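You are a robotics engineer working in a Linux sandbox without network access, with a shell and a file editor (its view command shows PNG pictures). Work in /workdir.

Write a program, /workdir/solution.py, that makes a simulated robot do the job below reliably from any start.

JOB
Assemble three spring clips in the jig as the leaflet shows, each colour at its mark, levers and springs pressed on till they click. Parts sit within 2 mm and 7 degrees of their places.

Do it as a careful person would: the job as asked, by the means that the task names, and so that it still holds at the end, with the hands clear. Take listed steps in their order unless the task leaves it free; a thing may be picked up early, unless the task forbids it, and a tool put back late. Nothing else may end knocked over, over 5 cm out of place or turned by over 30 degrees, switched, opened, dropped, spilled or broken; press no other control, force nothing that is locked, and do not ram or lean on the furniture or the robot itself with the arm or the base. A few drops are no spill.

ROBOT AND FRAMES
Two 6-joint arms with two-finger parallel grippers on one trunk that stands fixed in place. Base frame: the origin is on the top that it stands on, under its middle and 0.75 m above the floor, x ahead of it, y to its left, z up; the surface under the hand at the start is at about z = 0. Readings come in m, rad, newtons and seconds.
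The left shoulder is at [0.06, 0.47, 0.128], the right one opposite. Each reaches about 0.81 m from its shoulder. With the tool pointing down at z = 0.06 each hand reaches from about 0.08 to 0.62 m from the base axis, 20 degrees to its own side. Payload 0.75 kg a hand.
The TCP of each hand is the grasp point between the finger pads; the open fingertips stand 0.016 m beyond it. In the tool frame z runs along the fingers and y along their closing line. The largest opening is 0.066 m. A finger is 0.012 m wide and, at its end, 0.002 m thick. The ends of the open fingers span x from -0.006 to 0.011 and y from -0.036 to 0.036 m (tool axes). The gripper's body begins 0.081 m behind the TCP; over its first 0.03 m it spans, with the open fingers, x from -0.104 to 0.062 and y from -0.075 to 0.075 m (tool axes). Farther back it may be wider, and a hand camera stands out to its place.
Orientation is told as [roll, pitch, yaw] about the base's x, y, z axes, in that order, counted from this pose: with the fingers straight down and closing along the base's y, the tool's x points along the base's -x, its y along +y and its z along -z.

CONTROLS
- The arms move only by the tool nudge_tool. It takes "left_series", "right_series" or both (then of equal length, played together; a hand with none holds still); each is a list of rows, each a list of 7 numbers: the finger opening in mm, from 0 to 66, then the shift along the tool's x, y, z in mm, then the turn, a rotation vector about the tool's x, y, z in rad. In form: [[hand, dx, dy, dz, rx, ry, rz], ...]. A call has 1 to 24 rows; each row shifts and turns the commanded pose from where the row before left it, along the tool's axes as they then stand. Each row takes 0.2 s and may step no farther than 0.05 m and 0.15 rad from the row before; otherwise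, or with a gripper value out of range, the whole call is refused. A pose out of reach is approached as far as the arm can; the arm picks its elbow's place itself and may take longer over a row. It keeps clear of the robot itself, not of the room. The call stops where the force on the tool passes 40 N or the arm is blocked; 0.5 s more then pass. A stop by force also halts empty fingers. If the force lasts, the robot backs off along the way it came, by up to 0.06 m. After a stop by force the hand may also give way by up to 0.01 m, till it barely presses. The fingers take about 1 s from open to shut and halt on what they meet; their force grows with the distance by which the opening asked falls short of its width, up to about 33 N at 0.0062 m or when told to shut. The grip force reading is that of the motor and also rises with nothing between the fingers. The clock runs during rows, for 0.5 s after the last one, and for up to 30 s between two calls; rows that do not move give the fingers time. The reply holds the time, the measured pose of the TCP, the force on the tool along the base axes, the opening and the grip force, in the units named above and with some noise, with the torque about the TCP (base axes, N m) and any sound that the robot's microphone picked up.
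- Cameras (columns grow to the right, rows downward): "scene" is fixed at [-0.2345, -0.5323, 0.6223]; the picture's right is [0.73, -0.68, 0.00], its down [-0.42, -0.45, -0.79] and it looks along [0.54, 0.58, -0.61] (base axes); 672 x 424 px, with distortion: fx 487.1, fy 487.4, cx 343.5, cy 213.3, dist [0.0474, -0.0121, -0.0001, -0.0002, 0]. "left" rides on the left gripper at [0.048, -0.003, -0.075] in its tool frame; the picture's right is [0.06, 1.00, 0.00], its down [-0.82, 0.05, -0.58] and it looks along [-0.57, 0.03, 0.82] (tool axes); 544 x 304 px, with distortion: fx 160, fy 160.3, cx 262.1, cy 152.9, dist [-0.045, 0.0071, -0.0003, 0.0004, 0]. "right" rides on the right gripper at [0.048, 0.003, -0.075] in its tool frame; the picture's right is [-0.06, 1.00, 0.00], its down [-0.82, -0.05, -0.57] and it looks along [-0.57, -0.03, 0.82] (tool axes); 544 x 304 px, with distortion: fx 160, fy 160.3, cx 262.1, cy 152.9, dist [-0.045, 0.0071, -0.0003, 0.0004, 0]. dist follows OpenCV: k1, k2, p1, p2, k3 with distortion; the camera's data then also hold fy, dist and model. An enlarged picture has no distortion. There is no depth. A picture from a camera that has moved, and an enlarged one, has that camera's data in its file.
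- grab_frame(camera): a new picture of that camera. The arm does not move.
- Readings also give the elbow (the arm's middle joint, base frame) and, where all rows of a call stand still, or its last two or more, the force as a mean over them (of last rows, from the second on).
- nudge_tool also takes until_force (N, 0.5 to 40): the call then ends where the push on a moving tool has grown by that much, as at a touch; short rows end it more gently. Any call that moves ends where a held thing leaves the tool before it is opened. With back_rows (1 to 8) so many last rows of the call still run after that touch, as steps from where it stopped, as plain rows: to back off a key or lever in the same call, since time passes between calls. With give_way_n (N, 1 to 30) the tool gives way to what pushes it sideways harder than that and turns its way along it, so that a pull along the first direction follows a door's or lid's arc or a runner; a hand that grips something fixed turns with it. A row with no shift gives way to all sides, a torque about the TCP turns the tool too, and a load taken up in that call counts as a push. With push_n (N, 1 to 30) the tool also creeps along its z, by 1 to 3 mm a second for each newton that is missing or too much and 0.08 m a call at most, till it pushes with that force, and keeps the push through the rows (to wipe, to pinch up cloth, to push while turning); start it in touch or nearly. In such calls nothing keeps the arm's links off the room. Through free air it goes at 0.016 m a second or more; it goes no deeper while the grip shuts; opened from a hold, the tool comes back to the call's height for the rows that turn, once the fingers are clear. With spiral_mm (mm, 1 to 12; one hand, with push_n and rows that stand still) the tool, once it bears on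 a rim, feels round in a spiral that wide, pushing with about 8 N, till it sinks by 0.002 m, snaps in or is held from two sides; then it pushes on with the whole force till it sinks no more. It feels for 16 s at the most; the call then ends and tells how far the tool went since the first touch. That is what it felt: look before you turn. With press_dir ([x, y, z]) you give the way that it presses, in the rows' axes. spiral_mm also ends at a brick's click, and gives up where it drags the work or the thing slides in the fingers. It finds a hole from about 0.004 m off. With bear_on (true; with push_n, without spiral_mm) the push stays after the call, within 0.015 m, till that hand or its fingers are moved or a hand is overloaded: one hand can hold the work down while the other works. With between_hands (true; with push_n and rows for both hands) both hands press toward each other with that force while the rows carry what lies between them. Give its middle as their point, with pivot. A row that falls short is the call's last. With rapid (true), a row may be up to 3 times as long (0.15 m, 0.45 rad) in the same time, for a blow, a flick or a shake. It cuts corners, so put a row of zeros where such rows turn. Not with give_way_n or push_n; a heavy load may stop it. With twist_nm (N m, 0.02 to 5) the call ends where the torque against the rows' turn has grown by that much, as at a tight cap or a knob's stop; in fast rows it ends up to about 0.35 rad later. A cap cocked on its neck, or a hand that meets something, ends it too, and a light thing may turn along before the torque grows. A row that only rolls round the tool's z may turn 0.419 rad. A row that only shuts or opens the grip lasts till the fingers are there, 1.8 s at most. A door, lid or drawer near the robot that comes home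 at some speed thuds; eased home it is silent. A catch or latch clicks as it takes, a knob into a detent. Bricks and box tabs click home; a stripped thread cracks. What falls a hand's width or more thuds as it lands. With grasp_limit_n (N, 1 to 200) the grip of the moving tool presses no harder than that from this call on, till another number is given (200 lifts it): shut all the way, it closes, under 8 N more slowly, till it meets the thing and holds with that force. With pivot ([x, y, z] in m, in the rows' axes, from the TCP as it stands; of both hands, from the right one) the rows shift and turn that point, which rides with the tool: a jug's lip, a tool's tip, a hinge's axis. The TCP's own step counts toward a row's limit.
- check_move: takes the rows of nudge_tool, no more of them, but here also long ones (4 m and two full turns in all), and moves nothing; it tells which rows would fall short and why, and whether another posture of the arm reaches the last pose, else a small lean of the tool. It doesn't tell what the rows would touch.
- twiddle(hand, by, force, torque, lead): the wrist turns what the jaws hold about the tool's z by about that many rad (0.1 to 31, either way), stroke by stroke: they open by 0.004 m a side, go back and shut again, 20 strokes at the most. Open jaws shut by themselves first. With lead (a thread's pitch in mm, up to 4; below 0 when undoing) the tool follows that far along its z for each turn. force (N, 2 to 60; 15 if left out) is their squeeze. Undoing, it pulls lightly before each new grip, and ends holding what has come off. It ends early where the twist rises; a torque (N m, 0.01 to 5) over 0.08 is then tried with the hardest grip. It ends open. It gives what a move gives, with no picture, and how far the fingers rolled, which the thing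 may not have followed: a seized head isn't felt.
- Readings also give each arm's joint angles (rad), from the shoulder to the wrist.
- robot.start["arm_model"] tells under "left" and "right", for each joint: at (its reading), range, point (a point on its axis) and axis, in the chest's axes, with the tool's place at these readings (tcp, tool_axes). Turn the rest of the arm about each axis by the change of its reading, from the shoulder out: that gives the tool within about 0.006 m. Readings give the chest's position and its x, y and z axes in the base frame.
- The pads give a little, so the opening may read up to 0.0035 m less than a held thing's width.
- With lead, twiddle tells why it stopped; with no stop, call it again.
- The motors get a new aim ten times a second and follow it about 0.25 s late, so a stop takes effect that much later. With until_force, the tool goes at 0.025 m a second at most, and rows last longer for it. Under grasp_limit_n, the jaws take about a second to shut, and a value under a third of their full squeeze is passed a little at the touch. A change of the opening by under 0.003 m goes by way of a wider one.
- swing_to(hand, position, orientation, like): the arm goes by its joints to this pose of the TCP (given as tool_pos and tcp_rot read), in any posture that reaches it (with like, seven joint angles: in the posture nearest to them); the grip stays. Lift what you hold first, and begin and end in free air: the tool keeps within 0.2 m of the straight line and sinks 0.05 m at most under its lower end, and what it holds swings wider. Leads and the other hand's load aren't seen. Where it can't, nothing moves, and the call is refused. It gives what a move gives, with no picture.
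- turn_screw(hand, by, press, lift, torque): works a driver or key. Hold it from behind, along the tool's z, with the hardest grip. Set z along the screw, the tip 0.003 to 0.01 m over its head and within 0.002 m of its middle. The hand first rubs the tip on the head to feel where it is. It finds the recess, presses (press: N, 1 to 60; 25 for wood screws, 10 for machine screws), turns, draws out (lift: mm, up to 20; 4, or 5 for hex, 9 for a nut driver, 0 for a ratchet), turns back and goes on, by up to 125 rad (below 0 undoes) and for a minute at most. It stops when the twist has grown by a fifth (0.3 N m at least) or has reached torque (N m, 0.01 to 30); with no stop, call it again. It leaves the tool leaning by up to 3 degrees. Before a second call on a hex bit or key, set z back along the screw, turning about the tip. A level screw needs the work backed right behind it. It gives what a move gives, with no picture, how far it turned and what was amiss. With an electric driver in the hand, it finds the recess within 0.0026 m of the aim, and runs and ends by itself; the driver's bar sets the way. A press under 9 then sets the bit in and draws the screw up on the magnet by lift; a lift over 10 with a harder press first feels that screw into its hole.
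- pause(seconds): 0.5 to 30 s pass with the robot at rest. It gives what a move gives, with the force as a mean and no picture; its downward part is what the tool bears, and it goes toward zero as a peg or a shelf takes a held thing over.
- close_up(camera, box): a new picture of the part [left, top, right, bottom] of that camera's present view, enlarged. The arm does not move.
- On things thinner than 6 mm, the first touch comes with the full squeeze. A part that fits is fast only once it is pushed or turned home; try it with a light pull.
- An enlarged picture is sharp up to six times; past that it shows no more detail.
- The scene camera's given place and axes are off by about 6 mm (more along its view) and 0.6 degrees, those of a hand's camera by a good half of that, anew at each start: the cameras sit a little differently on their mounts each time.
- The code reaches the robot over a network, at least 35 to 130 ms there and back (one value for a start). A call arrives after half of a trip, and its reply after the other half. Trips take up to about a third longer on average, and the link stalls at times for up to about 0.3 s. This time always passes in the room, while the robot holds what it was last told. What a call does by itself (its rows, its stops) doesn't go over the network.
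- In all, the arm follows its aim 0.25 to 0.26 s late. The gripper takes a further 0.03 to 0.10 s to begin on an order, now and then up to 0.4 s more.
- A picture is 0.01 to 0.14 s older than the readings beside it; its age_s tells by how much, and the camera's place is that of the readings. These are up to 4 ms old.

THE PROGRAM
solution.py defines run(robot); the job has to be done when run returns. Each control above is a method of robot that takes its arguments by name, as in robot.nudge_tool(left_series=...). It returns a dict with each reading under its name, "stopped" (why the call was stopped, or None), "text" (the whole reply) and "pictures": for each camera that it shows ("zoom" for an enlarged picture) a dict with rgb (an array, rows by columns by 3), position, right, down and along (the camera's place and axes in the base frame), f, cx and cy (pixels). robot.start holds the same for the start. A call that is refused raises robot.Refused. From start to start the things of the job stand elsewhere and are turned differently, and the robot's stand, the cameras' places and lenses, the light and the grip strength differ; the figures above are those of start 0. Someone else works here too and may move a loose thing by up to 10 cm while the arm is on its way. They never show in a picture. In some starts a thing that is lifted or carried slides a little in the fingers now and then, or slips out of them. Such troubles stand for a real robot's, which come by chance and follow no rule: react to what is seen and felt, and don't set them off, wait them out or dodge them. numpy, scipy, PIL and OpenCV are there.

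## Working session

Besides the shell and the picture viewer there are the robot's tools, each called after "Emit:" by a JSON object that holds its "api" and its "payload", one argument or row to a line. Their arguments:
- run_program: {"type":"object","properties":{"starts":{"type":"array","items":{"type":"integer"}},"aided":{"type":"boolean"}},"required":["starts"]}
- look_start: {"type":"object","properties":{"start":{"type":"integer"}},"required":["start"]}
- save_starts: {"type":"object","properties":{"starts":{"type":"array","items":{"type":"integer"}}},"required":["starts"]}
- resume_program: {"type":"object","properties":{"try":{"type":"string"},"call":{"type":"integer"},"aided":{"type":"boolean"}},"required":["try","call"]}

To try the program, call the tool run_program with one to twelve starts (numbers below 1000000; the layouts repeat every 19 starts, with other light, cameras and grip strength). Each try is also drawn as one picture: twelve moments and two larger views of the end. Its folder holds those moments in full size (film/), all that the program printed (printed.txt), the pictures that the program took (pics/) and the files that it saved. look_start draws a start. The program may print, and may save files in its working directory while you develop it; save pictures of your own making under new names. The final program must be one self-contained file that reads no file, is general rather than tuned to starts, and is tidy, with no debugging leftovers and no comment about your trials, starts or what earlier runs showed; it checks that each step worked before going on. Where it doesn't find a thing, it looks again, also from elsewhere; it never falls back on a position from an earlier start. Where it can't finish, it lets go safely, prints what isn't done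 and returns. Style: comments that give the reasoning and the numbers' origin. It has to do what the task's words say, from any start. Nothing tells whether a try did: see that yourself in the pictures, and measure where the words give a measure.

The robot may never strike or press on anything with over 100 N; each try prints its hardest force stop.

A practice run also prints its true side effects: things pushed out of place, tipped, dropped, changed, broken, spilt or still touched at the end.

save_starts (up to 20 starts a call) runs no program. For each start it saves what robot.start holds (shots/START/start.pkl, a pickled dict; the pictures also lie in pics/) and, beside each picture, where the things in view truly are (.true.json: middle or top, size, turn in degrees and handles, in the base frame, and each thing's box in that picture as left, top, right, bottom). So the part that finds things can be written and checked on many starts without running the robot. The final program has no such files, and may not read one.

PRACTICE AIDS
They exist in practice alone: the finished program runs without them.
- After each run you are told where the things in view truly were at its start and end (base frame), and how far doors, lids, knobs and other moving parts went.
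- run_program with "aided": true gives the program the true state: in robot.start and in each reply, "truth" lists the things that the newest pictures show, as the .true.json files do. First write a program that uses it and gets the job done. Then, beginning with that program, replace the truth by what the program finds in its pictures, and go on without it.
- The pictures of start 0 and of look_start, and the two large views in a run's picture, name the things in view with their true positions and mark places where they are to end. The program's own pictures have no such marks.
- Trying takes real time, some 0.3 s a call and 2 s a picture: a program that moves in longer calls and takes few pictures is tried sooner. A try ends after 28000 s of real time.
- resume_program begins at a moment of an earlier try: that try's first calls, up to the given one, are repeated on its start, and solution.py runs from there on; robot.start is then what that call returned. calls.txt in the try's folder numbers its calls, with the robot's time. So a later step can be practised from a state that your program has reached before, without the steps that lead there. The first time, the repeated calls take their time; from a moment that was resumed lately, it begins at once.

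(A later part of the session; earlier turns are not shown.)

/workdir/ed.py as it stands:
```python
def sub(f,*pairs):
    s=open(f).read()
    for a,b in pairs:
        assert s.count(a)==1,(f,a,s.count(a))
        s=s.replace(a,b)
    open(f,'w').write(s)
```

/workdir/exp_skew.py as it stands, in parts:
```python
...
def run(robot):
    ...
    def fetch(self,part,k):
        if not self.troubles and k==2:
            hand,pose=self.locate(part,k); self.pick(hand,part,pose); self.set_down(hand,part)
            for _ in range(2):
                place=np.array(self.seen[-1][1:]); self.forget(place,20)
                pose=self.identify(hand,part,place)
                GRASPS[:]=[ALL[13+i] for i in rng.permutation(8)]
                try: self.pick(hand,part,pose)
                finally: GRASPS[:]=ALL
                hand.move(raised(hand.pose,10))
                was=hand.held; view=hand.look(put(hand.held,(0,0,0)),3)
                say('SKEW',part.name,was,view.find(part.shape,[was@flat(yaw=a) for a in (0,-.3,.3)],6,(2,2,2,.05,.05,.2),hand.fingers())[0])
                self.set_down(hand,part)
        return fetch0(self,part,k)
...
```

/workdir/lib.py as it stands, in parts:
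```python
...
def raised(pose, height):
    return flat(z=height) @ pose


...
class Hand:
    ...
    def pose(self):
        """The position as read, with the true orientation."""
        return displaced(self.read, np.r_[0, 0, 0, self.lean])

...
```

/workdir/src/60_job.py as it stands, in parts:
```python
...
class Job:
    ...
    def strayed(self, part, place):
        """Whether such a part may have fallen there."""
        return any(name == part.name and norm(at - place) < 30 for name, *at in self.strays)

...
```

```bash
cd /workdir && sed -n 255,350p src/60_job.py; cat src/40_hand.py
```

```text
        # Among many edges, as on the leaflet's drawings, much of any shape matches.
        sure = quality > FAIR + part.chance * clutter(view, hand, part.shape, seen)
        return part.resting(pose) if loose and sure and part.shows(view, seen, hand.grey) else None

    @staticmethod
    def refind(hand, part, pose, reach):
        """The pose of a part that lies within `reach` of where it was seen before."""
        view = hand.look(put(inv(hand.pose) @ pose, (0, 0, 3)), part.zoom if reach < 8 else 3.5)
        # From afar a part's height shows worse than its place.
        heights = reach * np.array([0, -0.5, 0.5] if reach < 8 else [0, -0.5, 0.5, -1, 1])
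        guesses = [inv(hand.pose) @ pose @ flat(z=z, yaw=yaw)
                   for z in heights for yaw in (0, -0.08, 0.08)]
        tilt = 0.005 if part is SPRING_PART else 0.03   # a spring is too small to show its tilt
        seen, quality = view.find(part.shape, guesses, reach, (3, 3, 4, tilt, tilt, 0.1),
                                  hand.fingers())
        if quality < FAIR:
            raise Trouble(f'the {part.name} is no longer where it was')
        if part is not SPRING_PART and tilt_of(hand.pose @ seen) < ASKEW:
            hand.learn_tilt(seen)
        return part.resting(hand.pose @ seen)

    # Handling

    def choose_grasp(self, hand, part, pose):
        """The part's pose and the turn and pitch of a grasp that clears the leaflet and the robot.

        The margin from the shoulder or the trunk, whichever is nearer, is for the errors of sight
        and aim; it grows with each trouble.
        """
        def cost(option):
            goal = hand.feasible(option[0] @ part.hold(*option[1:]))
            depth = self.leaflet.depth(goal) if self.leaflet else 0
            return option[1] % 1 > 0, depth, crosswise and not option[1]

        # A fallen part may leave a finger no room at its side: each second go takes it by its ends.
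        crosswise = self.strayed(part, pose[:2, 3]) and len(self.troubles) in range(2, ATTEMPTS, 2)
        view = hand.look(put(inv(hand.pose), pose[:3, 3]), 1.8)
        self.leaflet = leaflet_near(view, hand, pose[:2, 3])
        # The gripper's motor stands out along its x: far out it had better face the robot, and
        # near by face away. Halfway out is about 330 mm.
        poses = sorted((pose @ flat(yaw=yaw) for yaw in part.turns),
                       key=lambda pose: pose[0, 0] * (pose[0, 3] - 330))
        inward = min(hand.pivots[1, :2] - pose[:2, 3], -pose[:2, 3], key=norm)
        margin = flat(*inward / norm(inward) * (6 + 2 * len(self.troubles)))
        for option in sorted(((pose, *grasp) for grasp in GRASPS for pose in poses), key=cost):
            goal = margin @ option[0] @ part.hold(*option[1:])
            hand.opening = part.span(option[1]) + 12
            if hand.clear(*self.route(hand, hand.feasible(raised(goal, 45))), hand.feasible(goal)):
                return option
        raise Trouble(f'the {part.name} lies too close to the robot')

    def approach(self, hand, part, pose, grasp):
        """Bring the open fingers round the part, by sight; returns its pose as last seen."""
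        self.travel(hand, hand.feasible(pose @ raised(grasp, 30)))
        for _ in range(3):   # come down only from straight above, or a finger lands on the part
            pose = self.refind(hand, part, pose, 14)
            above = hand.feasible(pose @ raised(grasp, 26))
            if norm((above - hand.pose)[:2, 3]) < 5:
                break
            hand.move(above)
        hand.move(*[hand.feasible(pose @ raised(grasp, height)) for height in (16, 8)])
        for reach in (5, 3, 3, 3, 3):
            pose = self.refind(hand, part, pose, reach)
            goal = hand.feasible(pose @ grasp)
            if (abs(put(inv(goal), hand.pose[:3, 3])) < (1.2, 1.5, 0.9)).all():
                break
            if not hand.settle(goal, (0.8, 1.0, 0.5)) and hand.bears:
                raise Trouble(f'a finger has landed on something beside the {part.name}')
            hand.relax()
        # Half a lever's thickness too high would leave the pads too little to hold.
        if (abs(put(inv(goal), hand.pose[:3, 3])) > (2.5, 3, 1.8)).any():
            raise Trouble(f'the hand does not get to the {part.name}')
        return pose

    def pick(self, hand, part, pose):
        """Grasp the part, check its width between the fingers, and lift it."""
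        pose, quarters, pitch = self.choose_grasp(hand, part, pose)
        grasp, width = part.hold(quarters, pitch), part.span(quarters)
        if pose[2, 3] < 8 or self.strayed(part, pose[:2, 3]):   # no rib leaves room below it
            grasp = raised(grasp, max(1.2 - grasp[2, 3], 0))
        pose = self.approach(hand, part, pose, grasp)
        hand.grip(0)
        if abs(hand.gap - width + 1) > 3:   # the pads give by about 1 mm
            self.let_go(hand, width)
            raise Trouble(f'the {part.name} was not caught right')
        # The pads have centred it and turned it square: only its pitch, x and z stay as they were.
        square = flat(yaw=round(quarters) * np.pi / 2)
        held = inv(hand.pose) @ pose @ square
        held = frame(turn(turn_vector(held[:3, :3]) * (0, 1, 0)), held[:3, 3] * (1, 0, 1))
        hand.held = held @ inv(square)
        hand.move(hand.leaning(raised(hand.pose, 20)))

    @staticmethod
    def let_go(hand, width):
        """Open by 3 mm a side, for there is little room in the jig, and rise."""
        hand.grip(width + 6)
# ---------------------------------------------------------------------------------------- hands

# Friction, for each joint from shoulder to wrist, as measured with small steps. A joint slides
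# when its aim leads it by enough, by LEAST_SLIDE or more, and stops its drag short of the aim. With
# a smaller lead it only creeps, by that lead in CREEP_TIME (s): slowly, but without jumps.
LEAST_SLIDE = np.array([1.8, 3.0, 3.5, 4.5, 4.5, 5.0]) * 1e-3
CREEP_TIME = np.array([18.0, 70.0, 12.0, 16.0, 16.0, 16.0])
SHOULDER = np.eye(6)[1]
STIFFNESS = 2.0   # N for each mm that the aim lies below what the hand presses on, as measured
JOINTS = [0, 1, 3, 4, 5, 6]   # of the seven joint readings the third is a blank
REACH = 580.0   # the arm's two links add up to 606 mm; nearly straight it steers badly
TWIST_LIMIT = np.radians(172)   # the last joint's range is 175 degrees either way


class Trouble(Exception):
    """A step did not work; it may be tried again."""


def camera_pose(picture):
    """The stated axes are rounded; by way of a turn vector they come out square."""
    axes = np.c_[picture['right'], picture['down'], picture['along']]
    return frame(turn(turn_vector(axes)), 1000 * np.array(picture['position']))


class Hand:
    """One arm with its gripper and camera."""

    def __init__(self, robot, side):
        self.robot, self.side = robot, side
        model = robot.start['arm_model'][side]
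        chest = 1000 * np.array(robot.start['chest position'])
        self.rest = np.array(model['at'])[JOINTS]
        self.pivots = 1000 * np.array(model['point'])[JOINTS] + chest
        self.axes = np.array(model['axis'])[JOINTS]
        self.home = frame(turn(turn_vector(np.transpose(model['tool_axes']))),
                          1000 * np.array(robot.start[side + '_tool_pos'])) @ TOOL_TO_HAND
        self.take(robot.start)
        self.aim = self.read
        self.astray = True   # whether the robot's own aim may differ from that one
        self.mount = inv(self.home) @ camera_pose(robot.start['pictures'][side])
        self.opening = 66.0
        self.clicked = False
        self.held = None   # the pose of what it holds, in the hand frame
        self.jig = None    # where the jig is by this arm's readings, as each arm errs differently
        self.seen_from = None
        self.grey = None   # the table as this camera shows it
        self.slack = np.zeros(6)   # each joint's true angle less its reading
        self.slack_doubt = np.eye(6) * np.radians(2.5) ** 2   # adds up to the stated 2 to 6 degrees

    def ask(self, control, **arguments):
        """Use one of the robot's controls; a refusal is a trouble like any other."""
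        try:
            return getattr(self.robot, control)(**arguments)
        except self.robot.Refused as refusal:
            self.aim, self.astray = self.read, True
            raise Trouble(f'{control} was refused for the {self.side} hand') from refusal

    # Knowing where it is

    def take(self, reply):
        """Take over the readings of a reply."""
        def reading(name):
            return np.array(reply[f'{self.side}_{name}'])

        self.gap = 1000 * float(reading('finger_gap'))
        self.bears = reading('wrist_force')[2] > 10   # in small steps friction reads up to 5 N
        # Angles come in steps of 0.1 degree, which is coarse beside the joints' friction, but the
        # position is good to 0.1 mm. Least squares over all of them halves the angles' error.
        step = np.radians(0.1)
        joints = np.round(reading('joint angles')[JOINTS] / step) * step
        pose, self.jacobian = self.forward(joints)
        position = 1000 * reading('tool_pos')
        rotation = Rotation.from_euler('xyz', reading('tcp_rot')).as_matrix()
        doubt = np.array([0.12, 0.12, 0.12, 6e-4, 6e-4, 6e-4])
        effect = self.jacobian / doubt[:, None]
        miss = difference(frame(rotation, position - 16 * pose[:3, 2]), pose) / doubt
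        self.joints = joints + np.linalg.solve(effect.T @ effect + np.eye(6) / 5e-4 ** 2,
                                               effect.T @ miss)
        self.read = frame(self.forward(self.joints)[0][:3, :3], position) @ flat(z=-16)

    def forward(self, joints):
        """The hand's pose at these angles, and its shift and turn for a turn of each joint."""
        link, axes, pivots = np.eye(4), [], []
        for axis, pivot, angle in zip(self.axes, self.pivots, joints - self.rest):
            axes.append(link[:3, :3] @ axis)
            pivots.append(put(link, pivot))
            link = link @ frame(turn(axis * angle), pivot - turn(axis * angle) @ pivot)
        pose = link @ self.home
        return pose, np.c_[np.cross(axes, pose[:3, 3] - pivots), axes].T

    @property
    def holding(self):
        return self.held is not None and self.gap > 5   # no part is that thin where it is held

    @property
    def lean(self):
        """The turn from the hand's orientation as read to its true one."""
        return self.jacobian[3:] @ self.slack

    @property
    def pose(self):
        """The position as read, with the true orientation."""
        return displaced(self.read, np.r_[0, 0, 0, self.lean])

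    def as_read(self, pose):
        return displaced(pose, np.r_[0, 0, 0, -self.lean])

    def learn_slack(self, effect, error, doubt):
        """One step of a Kalman filter: the slack's effect on the lean was found wrong by error."""
        self.slack_doubt += np.eye(6) * np.radians(0.3) ** 2   # it changes with the posture
        gain = self.slack_doubt @ effect.T @ inv(effect @ self.slack_doubt @ effect.T
                                                 + np.eye(len(error)) * doubt ** 2)
        self.slack = self.slack + gain @ error
        self.slack_doubt -= gain @ effect @ self.slack_doubt

    def learn_tilt(self, level_thing):
        """Learn from a thing in view that is known to lie level."""
        up = (self.pose @ level_thing)[:3, 2]
        self.learn_slack(self.jacobian[3:5], np.cross(up, [0, 0, 1])[:2], np.radians(0.4))

    def learn_jig(self, jig):
        """Renew the jig's pose. As it is fixed, a seeming shift of it across the way that the
        hand has come shows that the hand's heading is wrong."""
        self.learn_tilt(jig)
        if self.seen_from is not None:
            way = self.read[:3, 3] - self.seen_from
            length = norm(way[:2])
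            if length > 40:
                error = np.cross(way, (self.pose @ jig - self.jig)[:3, 3])[2] / length ** 2
                # Positions are good to about 1 mm, and to 2 % of the way and of the height.
                doubt = (1 + 0.02 * (norm(way) + abs(way[2]) + abs(jig[2, 3]))) / length
                self.learn_slack(self.jacobian[5:], np.array([error]), doubt)
        self.jig, self.seen_from = self.pose @ jig, self.read[:3, 3]

    # Moving

    def restart(self):
        """Rise a little by the joints. After that the robot's aim is known exactly."""
        aim = raised(self.read, 5)
        with contextlib.suppress(Trouble):
            self.take(self.ask(
                'swing_to', hand=self.side, position=(put(aim, (0, 0, 16)) / 1000).tolist(),
                orientation=Rotation.from_matrix(aim[:3, :3]).as_euler('xyz').tolist(),
                like=np.insert(self.joints, 2, 0).tolist()))
            self.aim, self.astray = aim, False

    def rows(self, aims, longest=1.0):
        """The rows that lead the aim through these poses (as read), and where they leave it.

        Each stays a little under the limits of 50 mm and 0.15 rad, times `longest`.
        """
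        rows, aim = [], self.aim @ inv(TOOL_TO_HAND)
        for goal in aims:
            goal = goal @ inv(TOOL_TO_HAND)
            way = difference(goal, aim) / longest
            for left in range(int(max(norm(way[:3]) / 45, norm(way[3:]) / 0.14)) + 1, 0, -1):
                step = difference(inv(aim) @ goal, np.eye(4)) / left
                # Rounded as the robot rounds them, so that its aim and this one stay the same.
                shift, swivel = step[:3].round(1), step[3:].round(4)
                rows.append([float(self.opening), *shift.tolist(), *swivel.tolist()])
                aim = aim @ frame(turn(swivel), shift)
        return rows, aim @ TOOL_TO_HAND

    def send(self, aims):
        """Play these aims, in calls of 24 rows at most, and listen for a click."""
        rows, self.aim = self.rows(aims)
        for first in range(0, len(rows), 24):
            reply = self.ask('nudge_tool', **{self.side + '_series': rows[first:first + 24]})
            self.take(reply)
            self.clicked |= 'snap' in reply.get('heard', '') or 'click' in reply.get('heard', '')
            if reply['stopped'] or 'out of reach' in reply['text']:
                self.aim, self.astray = self.read, True   # either leaves the aim near the hand
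                raise Trouble(f'the {self.side} hand was held up')

    @staticmethod
    def sag(jacobian):
        """The lead that just bears the arm's weight; it grows with the lever, as measured."""
        return jacobian[2] * [0, 5e-5, 1.7e-5, 0, 0, 0] - 3e-3 * SHOULDER

    @staticmethod
    def drag(jacobian):
        """The lag that friction adds, as measured; the shoulder's grows with its load."""
        return np.array([1.5, 6.3 + 0.035 * abs(jacobian[2, 1]), 5.5, 2.0, 2.0, 2.5]) * 1e-3

    def led(self, lead):
        """The aim that leads the joints by so much."""
        return displaced(self.read, self.jacobian @ (lead + self.sag(self.jacobian)))

    def bearing(self, point):
        """The point's direction from the shoulder, seen from above."""
        return np.arctan2(*(point - self.pivots[0])[1::-1])

    def stretch(self, pose):
        """From the shoulder to the wrist, which is 216 mm behind the fingertips."""
        return norm(put(pose, (0, 0, 216)) - self.pivots[1])

    def leaning(self, pose):
        """The pose, leant towards the shoulder about the fingertips as far as the reach asks."""
        axis = turn([0, 0, self.bearing(pose[:3, 3])]) @ [0, -0.02, 0]
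        for _ in range(45):
            if self.stretch(self.as_read(pose)) > REACH:
                pose = displaced(pose, np.r_[0, 0, 0, axis])
        return pose

    def twist(self, pose):
        """The last joint's angle, but for its sign, with the fingers down at this pose."""
        return wrap(yaw_of(pose) - self.bearing(pose[:3, 3]))

    def feasible(self, pose):
        """The nearest pose that the arm's reach and the last joint's range allow."""
        twist = self.twist(self.as_read(pose))
        return self.leaning(pose @ flat(yaw=np.clip(twist, -TWIST_LIMIT, TWIST_LIMIT) - twist))

    def line(self, start, goal):
        """Poses along a straight line, with the wrist turning the way that its range allows."""
        twists = [self.twist(start), self.twist(goal)]
        leans = [turn_vector(pose[:3, :3] @ levelled(pose)[:3, :3].T) for pose in (start, goal)]
        count = int(max(norm(goal[:3, 3] - start[:3, 3]) / 25, abs(twists[1] - twists[0]) / 0.1,
                        norm(leans[1] - leans[0]) / 0.05)) + 1
        poses = []
        for share in np.linspace(0, 1, count + 1)[1:]:
            mix = np.array([1 - share, share])
            point = mix @ [start[:3, 3], goal[:3, 3]]
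            poses.append(displaced(flat(*point, self.bearing(point) + mix @ twists),
                                   np.r_[0, 0, 0, mix @ leans]))
        return poses

    def path(self, goals):
        """Closely spaced poses from here by way of these goals."""
        poses = [self.pose]
        for goal in goals:
            poses += self.line(poses[-1], goal)
        return poses[1:]

    def clear(self, *goals):
        """Whether the hand keeps clear of the robot's own body by way of these poses."""
        poses = self.path(goals)
        poses = poses[::-1][::len(poses) // 20 + 1][::-1]   # few enough for a call, with the last
        rows, _ = self.rows(map(self.as_read, poses), longest=10)
        return 'body' not in self.ask('check_move', **{self.side + '_series': rows})['text']

    def move(self, *goals):
        """Go through free air by way of these poses, with each joint led by its sag and drag."""
        joints, aims = self.joints, []
        for pose in self.path(goals):
            before = joints
            for _ in range(3):   # Newton's method, from the angles of the row before
                at, jacobian = self.forward(joints)
                aim = displaced(pose, np.r_[0, 0, 0, -jacobian[3:] @ self.slack])
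                joints = joints + np.clip(np.linalg.solve(jacobian, difference(aim, at)), -0.2, 0.2)
            direction = np.clip((joints - before) / LEAST_SLIDE, -1, 1)
            lead = self.sag(jacobian) + direction * self.drag(jacobian)
            aims.append(displaced(aim, jacobian @ lead))
        self.send(aims + aims[-1:])

    def settle(self, pose, limits):
        """Bring the fingertips to a nearby pose, within these limits along its x, y and the arc.

        Each new aim reaches the joints with a fresh error of about 1 mm, so this tries till the
        readings say that it is there or that it bears on something. Returns whether it got there.
        """
        self.take(self.ask('pause', seconds=0.5))   # it has crept since the last reading
        goal = self.as_read(pose)
        limits = np.r_[limits, [0.012 + min(limits) / 100] * 3]   # and about 1 degree of turn
        scale = np.kron(np.eye(2), inv(np.c_[pose[:3, :2], self.arc()])) / limits[:, None]
        pushes = 0
        for _ in range(25):
            miss, drag = difference(goal, self.read), self.drag(self.jacobian)
            if abs(scale @ miss).max() < 1:
                return True
            if pushes == 3:
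                break
            need = np.linalg.solve(self.jacobian, miss)
            # How many calls of creeping (2.3 s each) would each joint need? The small penalty
            # shares the work out among them. Where four calls will not do, the joints must slide.
            effect = scale @ self.jacobian * drag * 2.3 / CREEP_TIME
            calls = lsq_linear(np.r_[effect, 0.02 * np.eye(6)], np.r_[scale @ miss, np.zeros(6)],
                               bounds=(-4, 4)).x
            if abs(scale @ miss - effect @ calls).max() < 0.6 or (abs(need) < LEAST_SLIDE).all():
                lead, rows = 0.9 * drag * np.clip(calls / max(abs(calls).max() / 2, 1), -1, 1), 9
            else:
                lead, rows = np.where(abs(need) > LEAST_SLIDE, need + np.sign(need) * drag, 0), 2
            self.send([self.led(lead)] * rows)
            pushes += self.bears
        return False

    def arc(self):
        """The way that the fingertips go for each mm down when the shoulder alone turns."""
        return self.jacobian[:3, 1] / -self.jacobian[2, 1]

    def sinking(self, depth):
        """The aim that lowers by the shoulder alone: the other joints stay stuck."""
        return self.led(SHOULDER * (self.drag(self.jacobian) + depth / abs(self.jacobian[2, 1])))

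    def sink(self, depth):
        self.send([self.sinking(depth)] * 2)

    def press(self, depth, force):
        """Sink by depth, and push harder step by step, till a click or this force."""
        aims = [self.sinking(depth + extra) for extra in np.arange(0, force / STIFFNESS + 1, 2)]
        with contextlib.suppress(Trouble):   # a stop on force only ends it early
            for aim in aims:
                if not self.clicked:
                    self.send([aim] * 2)
        self.relax()

    def relax(self):
        """Take the lead off the joints, so that none presses or slides on."""
        self.send([self.led(0)])

    def grip(self, opening):
        """Open or shut the fingers where they are."""
        rows = 2 + int(abs(opening - self.gap) / 13)   # the fingers make 13 mm in a row's time
        self.opening = opening
        self.send([self.aim] * rows)

    # Seeing

    def look(self, point, zoom):
        """An enlarged picture round a point of the hand frame."""
        ray = put(inv(self.mount), point)
        size = np.array([544, 304])   # the hand cameras' format and lens, as stated
        half = size / zoom / 2
        middle = np.clip(160 * ray[:2] / ray[2] + [262, 153], half, size - half)
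        corners = np.round(np.r_[middle - half, middle + half]).astype(int)
        reply = self.ask('close_up', camera=self.side, box=corners.tolist())
        return View(reply['pictures']['zoom'], self.mount)

    def fingers(self):
        """The fingers as they hide things in a picture."""
        return finger_shape(self.gap, 0.4).solid()

    def calibrate(self):
        """Find where the camera truly sits from how the fingers show; returns whether they did."""
        self.grip(40)
        view, shape = self.look((0, 0, 8), 4), finger_shape(self.gap)
        guesses = view.hunt(shape, [flat(z=z) for z in (0, -3, 3, -6, 6, -9, 9, -12, 12)], 16)
        fits = [view.fit(shape, guess, (4, 4, 4, 0.005, 0.005, 0.005), radii=(8, 6, 4, 3, 2, 2))
                for guess in guesses[:3]]
        pose, quality = best_of(fits)
        if quality > GOOD:
            self.mount = inv(pose) @ self.mount
        return quality > GOOD
```

```bash
cd /workdir && ls runs/040 runs/040/*| head -40; for d in runs/040/*/; do echo == $d; grep -n -i -E "SKEW|trouble|landed" $d/say.txt $d/files/say.txt 2>/dev/null | head -14; done
```

```text
== runs/040/*/ls: cannot access 'runs/040': No such file or directory
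ls: cannot access 'runs/040/*': No such file or directory
```

```bash
cd /workdir && ls runs | tail -30; cat tri.sh
```

```text
034_start101
034_start103
034_start104
034_start106
034_start107
034_start110
034_start111
035_start200
035_start201
035_start202
035_start203
035_start204
035_start205
035_start206
035_start207
035_start208
035_start209
035_start210
035_start211
036_start201
037_start201
037_start208
038_start201
038_start208
039_start201
039_start208
040_start203
040_start207
040_start208
040_start210
for d in runs/$1*; do echo == $d $(grep -c "heard: snap" $d/say.txt) snaps; grep -E "TROUBLE|STOPPED|FAILED|TEXT|grasp [^0]|grasp 0 [^0]|grasp 0 0\.|depth [^0]" $d/say.txt | cut -c1-150 | grep -v "heard: snap" | head -${2:-12}; done
```

```bash
cd /workdir && for d in runs/040*; do echo == $d; grep -n -i -E "SKEW|trouble|landed|grasp" $d/say.txt | cut -c1-200| head -24; done; sed -n '/class Recorder/,$p' dev.py
```

```text
== runs/040_start203
13:[31 45s] grasp 0 0
51:[81 112s] grasp 0 0
60:[104 139s] grasp 0.25 -0.40
72:[247 454s] TROUBLE the hand does not get to the base
79:[266 483s] grasp 0 0
102:[306 534s] grasp 0 0
139:[360 601s] grasp 0 0
148:[391 651s] grasp 0 0
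175:[444 736s] grasp 0 0
185:[471 778s] grasp 0.75 0.40
190:[488 798s] TROUBLE a finger has landed on something beside the blue lever
197:[505 819s] grasp 0 0
199:[507 822s] TROUBLE the blue lever is no longer where it was
206:[524 841s] grasp 0 0
233:[561 888s] grasp 0 0
242:[588 928s] grasp 0 0
269:[625 975s] grasp 0 0
302:[688 1064s] grasp 0 0
312:[716 1106s] grasp -1.25 0.40
321:[744 1151s] SKEW spring (2.55 0.00 -4.66 | -23.1 0.0 90.0) (0.34 -0.06 -5.49 | -23.1 0.6 90.8)
325:[758 1177s] grasp 1.25 0.40
338:[801 1246s] TROUBLE the hand does not get to the spring
345:[818 1269s] grasp 0 0
376:[869 1342s] grasp 0 0
== runs/040_start207
13:[31 44s] grasp 0 0
36:[66 95s] grasp 0 0
45:[89 120s] grasp 0.25 0.40
49:[108 142s] TROUBLE a finger has landed on something beside the base
56:[130 178s] grasp 0 0
86:[181 243s] grasp 0 0
109:[222 297s] grasp 0 0
136:[263 350s] grasp 0 0
148:[298 401s] grasp 1.25 0.40
161:[443 672s] TROUBLE the hand does not get to the blue lever
168:[460 693s] grasp 0 0
197:[505 747s] grasp 0 0
242:[564 829s] grasp 0 0
273:[614 911s] grasp 0 0
282:[637 938s] grasp 0.25 -0.40
290:[654 954s] SKEW spring (-1.32 0.00 -4.64 | 0.0 22.6 0.0) (-1.53 0.01 -4.15 | -8.3 21.6 -22.5)
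294:[666 967s] grasp -0.75 0.40
302:[685 992s] SKEW spring (1.73 0.00 -5.07 | -22.5 0.0 90.0) (3.70 0.02 -4.53 | -22.7 -0.6 88.8)
306:[699 1009s] grasp 0 0
341:[759 1080s] grasp 0 0
== runs/040_start208
13:[31 43s] grasp 0 0
37:[64 80s] grasp 0 0
47:[87 105s] grasp -0.75 0.40
51:[97 117s] TROUBLE a finger has landed on something beside the base
58:[116 145s] grasp 0 0
88:[159 195s] grasp 0 0
113:[201 258s] grasp 0 0
122:[230 302s] grasp 0 0
149:[262 339s] grasp 0 0
159:[300 401s] grasp -1.25 0.40
166:[347 487s] TROUBLE a finger has landed on something beside the blue lever
173:[365 514s] grasp 0 0
200:[400 550s] grasp 0 0
227:[433 588s] grasp 0 0
237:[459 625s] grasp 0 0
277:[512 690s] grasp 0 0
289:[541 728s] grasp 0.75 0.40
296:[555 745s] SKEW spring (1.62 0.00 -6.46 | 22.5 0.0 -90.0) (-0.74 -0.01 -6.89 | 22.6 -1.1 -87.9)
300:[567 759s] grasp 0.75 0.40
307:[582 779s] SKEW spring (2.49 0.00 -4.98 | 22.8 -0.0 -90.0) (4.12 0.13 -4.50 | 22.8 -0.5 -88.4)
311:[595 794s] grasp 0 0
342:[641 850s] grasp 0 0
== runs/040_start210
13:[31 44s] grasp 0 0
36:[70 96s] grasp 0 0
45:[93 120s] grasp -1.25 0.40
50:[110 141s] TROUBLE a finger has landed on something beside the base
57:[133 180s] grasp 0 0
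80:[168 220s] grasp 0 0
90:[195 262s] grasp 0 0
115:[231 303s] grasp 0 0
151:[279 367s] grasp 0 0
161:[306 408s] grasp 0.75 0.40
167:[350 490s] TROUBLE a finger has landed on something beside the blue lever
174:[367 510s] grasp 0 0
213:[411 561s] grasp 0 0
240:[449 608s] grasp 0 0
272:[495 678s] grasp 0 0
282:[524 716s] grasp -0.75 0.40
290:[539 732s] SKEW spring (2.52 0.00 -5.18 | -22.5 0.0 90.0) (0.20 -0.01 -5.65 | -22.3 0.1 90.1)
294:[551 746s] grasp 0.25 -0.40
301:[563 758s] SKEW spring (-0.89 0.00 -4.45 | 0.0 22.2 0.0) (-0.55 -0.03 -4.19 | -7.9 20.8 -22.1)
305:[576 771s] grasp 0 0
347:[630 839s] grasp 0 0
class Recorder:
    def __init__(s, robot):
        if not isinstance(robot, Replay): DEV['file'] = open('say.txt', 'w')
        s.robot = robot; s.start = robot.start; s.Refused = robot.Refused
        DEV['log'].append(('start', {}, robot.start))
    def __getattr__(s, name):
        f = getattr(s.robot, name)
        def call(**kw):
            r = f(**kw); DEV['log'].append((name, kw, r)); DEV['n'] += 1; DEV['t'] = r.get('t', DEV['t'])
            if r.get('stopped'): say('STOPPED', r['stopped'])
            extra = [l for l in r.get('text', '').split('\n') if l and not l.startswith(('t:', 'left', 'right', 'chest', 'zoom'))]
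            if extra and name not in ('close_up', 'check_move'): say('TEXT', extra)
            return r
        return call
def say(*a):
    print('[%d %.0fs]' % (DEV['n'], DEV['t']), *[desc(x) if isinstance(x, np.ndarray) and x.shape == (4, 4) else '%.2f' % x if isinstance(x, float) else x for x in a], file=DEV.get('file'), flush=True)
def dump():
    pickle.dump(DEV['log'], open('log.pkl', 'wb'))
def hook():
    fit0, see0, settle0 = View.fit, View.find, Hand.settle
    state = dict(quiet=0)
    def show(view, shape, pose, q, cover):
        name = {id(BASE): 'base', id(LEVER): 'lever', id(SPRING): 'spring'}.get(id(shape), 'jig' if len(shape.edges) > 100 else 'other')
        say('  fit', name, float(q), pose)
        if DEV['draw']:
            view.dbg = overlay(view, shape, pose, cover, im=getattr(view, 'dbg', None), col=(0, 255, 0) if name == 'jig' else (255, 0, 255))
            cv2.imwrite('%s/o%03d.jpg' % (DEV['out'], DEV['n']), view.dbg)
    def fit(self, shape, guess, spread, cover=Shape(), **k):
        r = fit0(self, shape, guess, spread, cover, **k)
        state['jq'] = float(r[1])
        if not state['quiet'] and len(shape.edges) < 150: show(self, shape, *r, cover)
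        return r
    def see(view, shape, guesses, reach, spread, cover):
        state['quiet'] = 1; r = see0(view, shape, guesses, reach, spread, cover); state['quiet'] = 0
        show(view, shape, *r, cover); return r
    def settle(self, pose, lim):
        n, t = DEV['n'], DEV['t']; d0 = difference(pose, self.pose); r = settle0(self, pose, lim)
        say('  settle', r, DEV['n'] - n, 'calls %.0fs' % (DEV['t'] - t), d0[:3].round(1), '->', (difference(pose, self.pose) * [1, 1, 1, 1e3, 1e3, 1e3]).round(2))
        return r
    sj0 = Job.see_jig
    def see_jig(self, hand, view, k, cover, reach):
        j = sj0(self, hand, view, k, cover, reach)
        if DEV['draw']:
            view.dbg = overlay(view, self.assembly(k), j, cover, im=getattr(view, 'dbg', None)); cv2.imwrite('%s/o%03d.jpg' % (DEV['out'], DEV['n']), view.dbg)
        return j
    View.fit, View.find, Hand.settle, Job.see_jig = fit, see, settle, see_jig
    def after(cls, name, f):
        raw = cls.__dict__[name]; static = isinstance(raw, staticmethod); g = raw.__func__ if static else raw
        def w(*a, **k):
            r = g(*a, **k); f(r, *a); return r
        setattr(cls, name, staticmethod(w) if static else w)
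    after(Hand, 'calibrate', lambda r, h: say('cal', r))
    after(Job, 'identify', lambda r, J, h, p, place, *a: say('located' if r is not None else '  not there:', p.name, h.side, np.round(place), r))
    after(Job, 'choose_grasp', lambda r, J, h, p, pose: (say('grasp', *r[1:]), J.leaflet and say('leaflet', J.leaflet.foot, J.leaflet.half, 'depth', J.leaflet.depth(h.feasible(r[0] @ p.hold(*r[1:]))))))
    after(Job, 'pick', lambda r, J, h, p, pose: say('held', h.held, h.gap))
    after(Job, 'see_jig', lambda r, J, h, *a: say('  jig', state.get('jq', 0.), h.jig))
    after(Job, 'sight', lambda r, J, h, *a: say('part in seat', inv(r) @ h.held))
    after(Job, 'inspect', lambda r, J, h, p, *a: say(p.name, 'in seat', r))
    after(Job, 'finish', lambda r, J, h, p, k, place: say('RESULT', p.name, k, h.clicked, J.fitted[k][-1][1]))
    after(Job, 'fit', lambda r, J, *a: checkpoint(J))
    after(Job, 'prepare', lambda r, J: checkpoint(J))
    sh0 = Job.see_held
    def see_held(hand, view, part):
        was = hand.held
        try: sh0(hand, view, part)
        finally:
            if norm(difference(was, hand.held) * [1, 1, 1, 30, 30, 30]) > 2: say('SLID', was, hand.held, hand.gap)
    Job.see_held = staticmethod(see_held)
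    rec0 = Job.recover
    def recover(J, part, k):
        say('TROUBLE', J.troubles[-1]); checkpoint(J); return rec0(J, part, k)
    Job.recover = recover
class Replay:
    def __init__(s, f): s.log = pickle.load(open(f, 'rb')); s.start = s.log[0][2]; s.i = 0; s.Refused = KeyError
    def __getattr__(s, n):
        def call(**k):
            s.i += 1; assert s.log[s.i][0] == n and s.log[s.i][1] == k, (s.i, n); return s.log[s.i][2]
        return call
def checkpoint(J, **extra):
    for H in J.hands: H.send([H.aim]) if 0 else None
    st = dict(hands=[{k: v for k, v in H.__dict__.items() if k != 'robot'} for H in J.hands],
              rest={k: v for k, v in J.__dict__.items() if k not in ('hands', 'jig', 'fitted', 'working', 'troubles', 'leaflet')}, leaflet=J.leaflet and (J.leaflet.foot, J.leaflet.half), working=J.working and J.hands.index(J.working),
              fitted=[[(p.name, T) for p, T in n] for n in J.fitted], extra=extra)
    try: pickle.dump(st, open('state%d.pkl' % DEV['n'], 'wb'))
    except Exception as e: say('no checkpoint', e)
def restore(robot, path):
    st = pickle.load(open(path, 'rb')); J = Job.__new__(Job); J.__dict__.update(st['rest']); J.hands = []; J.troubles = []; J.leaflet = st.get('leaflet') and Leaflet(*st['leaflet'])
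    for d in st['hands']:
        H = Hand.__new__(Hand); H.__dict__.update(d); H.robot = robot; J.hands.append(H)
    P = {p.name: p for p in (BASE_PART, SPRING_PART, *LEVER_PARTS.values())}; J.working = None if st['working'] is None else J.hands[st['working']]
    J.fitted = [[(P[p], T) for p, T in n] for n in st['fitted']]
    DEV['n'] = int(path.split('state')[-1][:-4])
    return J, st['extra']
```

```bash
cd /workdir && grep -n -A22 "def finger_shape" src/20_shapes.py; sed -n 58,72p runs/040_start203/say.txt | cut -c1-200; sed -n 183,190p runs/040_start203/say.txt | cut -c1-200; sed -n 44,49p runs/040_start207/say.txt | cut -c1-200;  sed -n 147,161p runs/040_start207/say.txt | cut -c1-200; sed -n 46,51p runs/040_start208/say.txt | cut -c1-200; sed -n 158,166p runs/040_start208/say.txt | cut -c1-200
```

```text
138:def finger_shape(gap, margin=0.0):
139-    """Both fingers in the hand frame; with a margin, as something to stay clear of in pictures."""
140-    def section(height):
141-        return lifted(box(-5 - 0.2 * height - margin, 5 + 0.356 * height + margin,
142-                          gap / 2 - 0.12 + 0.1 * height - margin,
143-                          gap / 2 + 1.51 + 0.453 * height + margin), height - margin)
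144-
145-    tip, up = section(0), section(25)
146-    edges = [(tip[0], tip[1]), (tip[0], tip[3]), (tip[0], up[0]), (tip[1], up[1]), (tip[3], up[3])]
147-    return with_twin(Shape(loft(tip, section(80)).faces, edges))
148-
149-
150-BASE, LEVER, SPRING, NEST = base_shape(), lever_shape(), spring_shape(), nest_shape()
151-NESTS = [flat(y=k * NEST_PITCH) for k in (1, 0, -1)]   # in the jig's frame, from left to right
152-JIG = sum((NEST.at(nest) for nest in NESTS), drawn(box(-51.55, 38.95, -107, 107), -NEST_HEIGHT))
153-# Points round the underside of the gripper's body, whose size is stated, in the hand frame.
154-BODY = np.concatenate([np.linspace(*edge, 12) for edge in loop(lifted(box(-62, 104, -75, 75), 97))])
155-
156-
[102 139s]   fit base 0.92 (-0.22 1.58 -96.80 | -0.1 -0.7 -0.0)
[102 139s] located base left [177. -40.] (177.59 -38.53 -4.00 | 0.0 0.0 -0.2)
[104 139s] grasp 0.25 -0.40
[106 143s]   fit base 0.88 (-12.54 2.55 -29.03 | -7.7 21.4 -24.4)
[108 145s]   fit base 0.86 (-3.79 -0.86 -7.56 | -9.1 21.0 -24.5)
[134 204s]   settle False 26 calls 59s [-0.1 -1.  -7.2] -> [-0.36  0.32 -1.35 -2.72 -0.32 -2.3 ]
[136 205s]   fit base 0.85 (-1.05 0.76 -2.64 | -9.2 21.1 -24.3)
[162 267s]   settle False 26 calls 62s [-0.3  0.7 -1.6] -> [-0.21  0.58 -1.65  2.05  3.16  3.62]
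[164 267s]   fit base 0.86 (-1.00 0.71 -2.73 | -8.9 21.3 -24.0)
[190 329s]   settle False 26 calls 62s [-0.1  0.7 -1.7] -> [-0.19  0.54 -1.72  5.7   6.21  3.15]
[192 330s]   fit base 0.85 (-1.02 0.69 -2.81 | -8.8 21.5 -24.1)
[218 392s]   settle False 26 calls 62s [-0.1  0.7 -1.8] -> [ 0.13  0.64 -1.9   9.39  8.86  7.46]
[220 393s]   fit base 0.85 (-0.97 0.66 -2.93 | -8.5 21.6 -23.8)
[246 454s]   settle False 26 calls 61s [-0.   0.7 -1.9] -> [ 0.83  0.01 -1.65  2.52  0.32 -1.45]
[247 454s] TROUBLE the hand does not get to the base
[469 778s]   fit lever 1.00 (1.49 -2.57 -93.72 | -0.5 0.0 0.8)
[469 778s] located blue lever right [178.   0.] (178.95 -1.13 0.18 | 0.0 0.0 0.8)
[471 778s] grasp 0.75 0.40
[473 783s]   fit lever 0.99 (14.91 5.15 -26.20 | 21.8 -7.0 -69.0)
[475 784s]   fit lever 0.99 (10.27 0.95 -23.75 | 20.7 -7.9 -68.9)
[477 785s]   fit lever 0.99 (3.52 0.32 -6.19 | 21.7 -7.9 -68.8)
[488 798s]   settle False 11 calls 13s [ 0.1  0.9 -5.9] -> [ 0.33  0.19 -1.97  0.49 -0.8  -0.69]
[488 798s] TROUBLE a finger has landed on something beside the blue lever
[87 120s] located base left [178.   0.] (179.19 0.40 -0.48 | 0.0 0.0 -0.4)
[89 120s] grasp 0.25 0.40
[91 124s]   fit base 0.87 (15.19 0.83 -27.56 | 9.6 -21.4 -24.0)
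[93 125s]   fit base 0.88 (4.53 -1.51 -6.14 | 9.3 -21.3 -23.9)
[108 142s]   settle False 15 calls 16s [ 2.2 -0.8 -6.2] -> [ 0.98  0.24 -2.12 -1.84 -2.97 -6.04]
[108 142s] TROUBLE a finger has landed on something beside the base
[296 401s] located blue lever right [179.  40.] (178.36 37.47 -3.84 | 0.0 0.0 0.7)
[298 401s] grasp 1.25 0.40
[300 407s]   fit lever 0.97 (15.87 5.19 -25.16 | 16.6 9.2 -110.6)
[302 408s]   fit lever 0.94 (7.57 2.32 -22.48 | 15.9 9.3 -110.4)
[304 409s]   fit lever 0.90 (2.56 0.34 -5.04 | 17.4 9.4 -110.5)
[330 467s]   settle False 26 calls 58s [-0.4  0.6 -4.4] -> [-0.12  0.07 -1.87  4.75 -6.6  -7.75]
[332 468s]   fit lever 0.91 (1.73 0.27 -4.59 | 18.2 9.3 -110.9)
[358 525s]   settle False 26 calls 58s [-0.1 -0.  -3.7] -> [ -0.29  -0.06  -2.24 -11.86  -5.54  -2.8 ]
[360 526s]   fit lever 0.90 (1.15 0.12 -3.24 | 17.4 9.2 -110.9)
[386 552s]   settle False 26 calls 26s [-0.   0.  -2.2] -> [-0.57  0.34 -2.19 -1.23 -1.41 -6.52]
[388 552s]   fit lever 0.91 (1.63 0.83 -4.59 | 17.7 9.5 -110.8)
[414 611s]   settle False 26 calls 59s [-0.6 -0.3 -3.7] -> [-0.84 -0.6  -2.43 -6.95  0.7  -0.96]
[416 612s]   fit lever 0.92 (0.82 1.78 -7.45 | 16.2 9.5 -110.9)
[442 671s]   settle False 26 calls 59s [-0.7 -2.  -6.2] -> [-0.04 -1.18 -2.44 -1.1  -2.05 -2.82]
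[443 672s] TROUBLE the hand does not get to the blue lever
[85 105s] located base left [135.   0.] (136.26 2.21 -3.60 | 0.0 0.0 0.2)
[87 105s] grasp -0.75 0.40
[89 110s]   fit base 0.85 (13.03 -3.24 -28.36 | -21.6 -9.2 69.0)
[91 111s]   fit base 0.88 (4.15 -1.09 -7.66 | -21.2 -9.0 69.1)
[97 117s]   settle False 6 calls 6s [-0.7 -1.2 -7.5] -> [-0.03 -1.91 -2.11 -5.18 -9.7   8.8 ]
[97 117s] TROUBLE a finger has landed on something beside the base
[298 401s] located blue lever right [131.   0.] (136.80 -1.57 0.53 | 0.0 0.0 3.8)
[300 401s] grasp -1.25 0.40
[303 412s]   fit lever 0.99 (16.97 -12.69 -25.93 | -21.1 10.0 111.0)
[305 413s]   fit lever 0.99 (13.37 0.31 -28.18 | -21.8 9.0 111.0)
[307 415s]   fit lever 0.98 (5.19 -0.69 -8.27 | -21.3 8.9 110.7)
[333 474s]   settle False 26 calls 59s [-1.1 -1.3 -8.4] -> [-0.6  -0.33 -1.61  6.45  1.96  0.57]
[335 475s]   fit lever 0.95 (1.27 -0.67 -2.74 | -21.0 8.8 110.6)
[347 487s]   settle False 12 calls 12s [-0.7  0.1 -1.8] -> [ 1.27 -0.86 -2.26 -2.66 -3.27 -2.76]
[347 487s] TROUBLE a finger has landed on something beside the blue lever
```

```bash
cd /workdir && cat src/10_geometry.py src/20_shapes.py; grep -h -E "grasp [^0]|grasp 0 [^0]|grasp 0 0\." runs/03[0-5]*/say.txt runs/02*/say.txt | sed 's/.*grasp/grasp/' | sort | uniq -c
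```

```text
"""Assemble three spring clips in their jig: bases, then levers, then springs.

The arms' readings are some millimetres and degrees off, while the parts fit to half a millimetre.
So every grasp and every joint is made by sight: the hand camera sees the fingers, the held part
and its seat in one picture, edge models of them are fitted to it, and the hand moves by the
difference. Lengths are in mm, angles in rad, poses are 4 x 4 matrices.
"""
import contextlib
import itertools
from dataclasses import dataclass

import cv2
import numpy as np
from numpy.linalg import inv, norm
from scipy.optimize import lsq_linear
from scipy.spatial import cKDTree
from scipy.spatial.transform import Rotation


# ---------------------------------------------------------------------------------------- poses

def frame(rotation, origin=(0, 0, 0)):
    pose = np.eye(4)
    pose[:3, :3], pose[:3, 3] = rotation, origin
    return pose


def turn(vector):
    return Rotation.from_rotvec(vector).as_matrix()


def turn_vector(rotation):
    return Rotation.from_matrix(rotation).as_rotvec()


def flat(x=0, y=0, z=0, yaw=0):
    """The pose of a thing that lies level."""
    return frame(turn([0, 0, yaw]), (x, y, z))


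def yaw_of(pose):
    return np.arctan2(pose[1, 0], pose[0, 0])


def tilt_of(pose):
    return np.arccos(np.clip(pose[2, 2], -1, 1))


def levelled(pose):
    return flat(*pose[:3, 3], yaw_of(pose))


def wrap(angle):
    return (angle + np.pi) % (2 * np.pi) - np.pi


def put(pose, points):
    """Points given in a pose's own frame, in the outer one."""
    return np.asarray(points, float) @ pose[:3, :3].T + pose[:3, 3]


def difference(goal, pose):
    """Shift and turn, along the outer axes, that lead from pose to goal."""
    return np.r_[goal[:3, 3] - pose[:3, 3], turn_vector(goal[:3, :3] @ pose[:3, :3].T)]


def displaced(pose, step):
    """The pose after such a shift and turn."""
    return frame(turn(step[3:]) @ pose[:3, :3], pose[:3, 3] + step[:3])


def raised(pose, height):
    return flat(z=height) @ pose


# The robot's tool frame has z down the fingers. The hand frame used here is that frame turned
# over, with its origin between the fingertips (16 mm beyond the TCP): fingers straight down is
# then flat(x, y, z, yaw), like a part that lies level. The camera is on its -x side.
TOOL_TO_HAND = frame(np.diag([-1.0, 1.0, -1.0]), (0, 0, 16))


# --------------------------------------------------------------------------------------- shapes

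class Shape:
    """Flat faces, which hide what is behind them, and the edges to look for in a picture."""

    def __init__(self, faces=(), edges=()):
        self.faces = list(faces)
        self.edges = np.reshape(edges, (-1, 2, 3))

    def __add__(self, other):
        return Shape(self.faces + other.faces, np.r_[self.edges, other.edges])

    def at(self, pose):
        return Shape([put(pose, face) for face in self.faces], put(pose, self.edges))

    def solid(self):
        return Shape(self.faces)

    def hides(self, points, eye):
        """For each point, whether a face lies between it and the eye (by the even-odd rule)."""
        rays = eye - points
        rays /= norm(rays, axis=1, keepdims=True)
        hidden = np.zeros(len(points), bool)
        for face in self.faces:
            after = np.roll(face, -1, axis=0)
            normal = np.cross(face, after).sum(axis=0)
            way = (face[0] - points) @ normal / (rays @ normal + 1e-12)
            behind = np.flatnonzero(~hidden & (way > 0.1))
            u, v = np.argsort(abs(normal))[:2]
            hit = points[behind, None] + rays[behind, None] * way[behind, None, None]
            share = (hit[..., v] - face[:, v]) / (after[:, v] - face[:, v] + 1e-12)
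            crossed = (share >= 0) & (share < 1)
            crossed &= hit[..., u] < face[:, u] + share * (after[:, u] - face[:, u])
            hidden[behind[crossed.sum(axis=1) % 2 == 1]] = True
        return hidden


def loop(points):
    """The edges of a closed outline."""
    return np.stack([points, np.roll(points, -1, axis=0)], axis=1)


def lifted(outline, height, axis='z'):
    """A plane outline in space: its two coordinates fill the axes other than the one named."""
    return np.insert(np.asarray(outline, float), 'xyz'.index(axis), height, axis=1)


def loft(low, high):
    """The solid between two outlines; the upper one's edges come first, and so count first."""
    walls = [np.r_[a, b[::-1]] for a, b in zip(loop(low), loop(high))]
    return Shape([low, high] + walls, np.r_[loop(high), loop(low), np.stack([low, high], axis=1)])


def prism(outline, low, high, axis='z'):
    return loft(lifted(outline, low, axis), lifted(outline, high, axis))


def drawn(outline, height):
    """Edges only: the rim of a hole, or a painted patch."""
    return Shape(edges=loop(lifted(outline, height)))


def box(x0, x1, y0, y1):
    return [(x0, y0), (x1, y0), (x1, y1), (x0, y1)]


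def mirrored(half):
    """A whole outline from its half with y >= 0."""
    return half + [(x, -y) for x, y in reversed(half) if y]


def with_twin(shape):
    """A shape and its mirror image in y."""
    return shape + shape.at(np.diag([1.0, -1.0, 1.0, 1.0]))


# All sizes below were measured in enlarged hand camera pictures, scaled by the clip's stated
# length of 50 mm. A part's origin is under its middle, and x points away from the colour marks.

def base_shape():
    """A plate with a ring at one end, two slots for the spring and two posts for the lever."""
    plate, post = 2.62, 11.32
    outline = mirrored([(-25, 8.07), (-22.58, 11.33), (-1.6, 11.35), (6.73, 8.95), (10.44, 10.84),
                        (14.61, 11.3), (18.67, 10.14), (22.03, 7.65), (24.25, 4.06), (25, 0)])
    hole = [(16.11 + 3.46 * np.cos(a), 3.46 * np.sin(a)) for a in np.arange(12) * np.pi / 6]
    side = [(-7.81, plate), (-7.81, 10.44), (-7.11, post), (-5.58, post), (-4.88, 10.44),
            (-4.88, plate)]
    slot = drawn(box(-17.55, -8.0, 4.88, 7.16), plate)
    return (prism(outline, 0, plate) + drawn(hole, plate)
            + with_twin(slot + prism(side, 9.28, 11.35, 'y')))


def lever_shape():
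    """A plate with two notches for the posts, two slots for the spring and a small slit."""
    top = 3.56
    outline = mirrored([(-18, 8.72), (-15.74, 11.87), (-4.18, 12.52), (-3.95, 8.82), (-0.08, 8.85),
                        (0.24, 13.78), (8.53, 14.78), (18, 6.44)])
    return (prism(outline, 0, top) + drawn(box(13.06, 14.09, -3.51, 3.51), top)
            + with_twin(drawn(box(-13.06, -3.77, 4.8, 7.22), top)))


def spring_shape():
    """A U of strip steel that stands on its legs, with a window in its back."""
    width = 3.87
    outer = [(6.31, 0), (6.08, 2.47), (6.31, 8.02), (5.63, 9.11), (3.63, 10.18), (2.04, 10.74),
             (0, 11.06)]
    inner = [(5.63, 0), (5.34, 2.47), (5.6, 7.8), (5.12, 8.6), (3.33, 9.52), (1.86, 10.01),
             (0, 10.33)]
    half = prism(outer + inner[::-1], width, -width, 'x')
    # The back is smoothly bent: only its rims and the legs' ends show as edges.
    rims = [edge for edge in half.edges if edge[:, 1].any() and
            (edge[0, 0] == edge[1, 0] or not edge[:, 2].any())]
    window = np.array([(-1.69, 0, 11.1), (-1.69, 2.0, 10.78), (1.69, 2.0, 10.78), (1.69, 0, 11.1)])
    return with_twin(Shape(half.faces, np.r_[rims, loop(window)[:3]]))


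SPRING_HEIGHT = 11.1
NEST_PITCH = 62.0
NEST_HEIGHT = 9.7   # of a nest's floor above the jig's plate
NEST_FLOOR = 20.0   # and above the table
MARK_X = -41.3      # of a colour mark's middle from its nest's middle


def nest_shape():
    """A block with a waist for the fingers, six chamfered tabs, and the mark before it."""
    block = mirrored([(-29.25, 15.4), (-15.4, 15.4), (-15.4, 8.45), (6.65, 8.45), (6.65, 15.4),
                      (29.25, 15.4)])

    def tab(inner, outer):
        return [(inner, 0), (inner, 2.7), ((inner + outer) / 2, 4.65), (outer, 4.65), (outer, 0)]

    sides = prism(tab(11.75, 15.4), -23.25, -16.4, 'x') + prism(tab(11.75, 15.4), 8.7, 18.55, 'x')
    ends = prism(tab(25.3, 29.25), -7.75, 7.75, 'y') + prism(tab(-25.3, -29.25), -7.75, 7.75, 'y')
    mark = drawn(box(MARK_X - 6.05, MARK_X + 6.05, -13.05, 13.05), -NEST_HEIGHT)
    return prism(block, -NEST_HEIGHT, 0) + with_twin(sides) + ends + mark


def finger_shape(gap, margin=0.0):
    """Both fingers in the hand frame; with a margin, as something to stay clear of in pictures."""
    def section(height):
        return lifted(box(-5 - 0.2 * height - margin, 5 + 0.356 * height + margin,
                          gap / 2 - 0.12 + 0.1 * height - margin,
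                          gap / 2 + 1.51 + 0.453 * height + margin), height - margin)

    tip, up = section(0), section(25)
    edges = [(tip[0], tip[1]), (tip[0], tip[3]), (tip[0], up[0]), (tip[1], up[1]), (tip[3], up[3])]
    return with_twin(Shape(loft(tip, section(80)).faces, edges))


BASE, LEVER, SPRING, NEST = base_shape(), lever_shape(), spring_shape(), nest_shape()
NESTS = [flat(y=k * NEST_PITCH) for k in (1, 0, -1)]   # in the jig's frame, from left to right
JIG = sum((NEST.at(nest) for nest in NESTS), drawn(box(-51.55, 38.95, -107, 107), -NEST_HEIGHT))
# Points round the underside of the gripper's body, whose size is stated, in the hand frame.
BODY = np.concatenate([np.linspace(*edge, 12) for edge in loop(lifted(box(-62, 104, -75, 75), 97))])


      2 grasp 0 -0.10
      2 grasp 0 -0.20
      3 grasp 0 -0.40
      3 grasp 0 0.10
     10 grasp 0 0.20
      9 grasp 0 0.50
     18 grasp 1 0
      3 grasp 1 0.30
```

```bash
cd /workdir && python3 - <<'E'
import ed
ed.sub('src/60_job.py',("""        if pose[2, 3] < 8 or self.strayed(part, pose[:2, 3]):   # no rib leaves room below it
            grasp = raised(grasp, max(1.2 - grasp[2, 3], 0))
""","""        if pose[2, 3] < 8 or self.strayed(part, pose[:2, 3]):
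            # No rib leaves room below it for the fingertips, whose corners are 5 mm off their middle.
            grasp = raised(grasp, max(1.2 + 5 * abs(np.sin(pitch)) - grasp[2, 3], 0))
"""))
E
awk 'length>100' src/*.py
sed -i 's/GRASPS\[:\]=\[ALL\[13+i\] for i in rng.permutation(8)\]/GRASPS[:]=[ALL[13+i] for i in rng.permutation(8)] if _==0 else [ALL[7+i] for i in rng.permutation(6)]/' exp_skew.py; grep GRASPS exp_skew.py
```

```text
            # No rib leaves room below it for the fingertips, whose corners are 5 mm off their middle.
    ALL=list(GRASPS); fetch0=Job.fetch
                GRASPS[:]=[ALL[13+i] for i in rng.permutation(8)] if _==0 else [ALL[7+i] for i in rng.permutation(6)]
                finally: GRASPS[:]=ALL
```

```bash
cd /workdir && python3 - <<'E'
import ed
ed.sub('src/60_job.py',("No rib leaves room below it for the fingertips, whose corners are 5 mm off their middle.","No rib leaves room below it for the fingertips, which reach 5 mm either way along x."))
E
awk 'length>100' src/*.py; ./build.sh exp_skew.py
```

```text
(no output)
```

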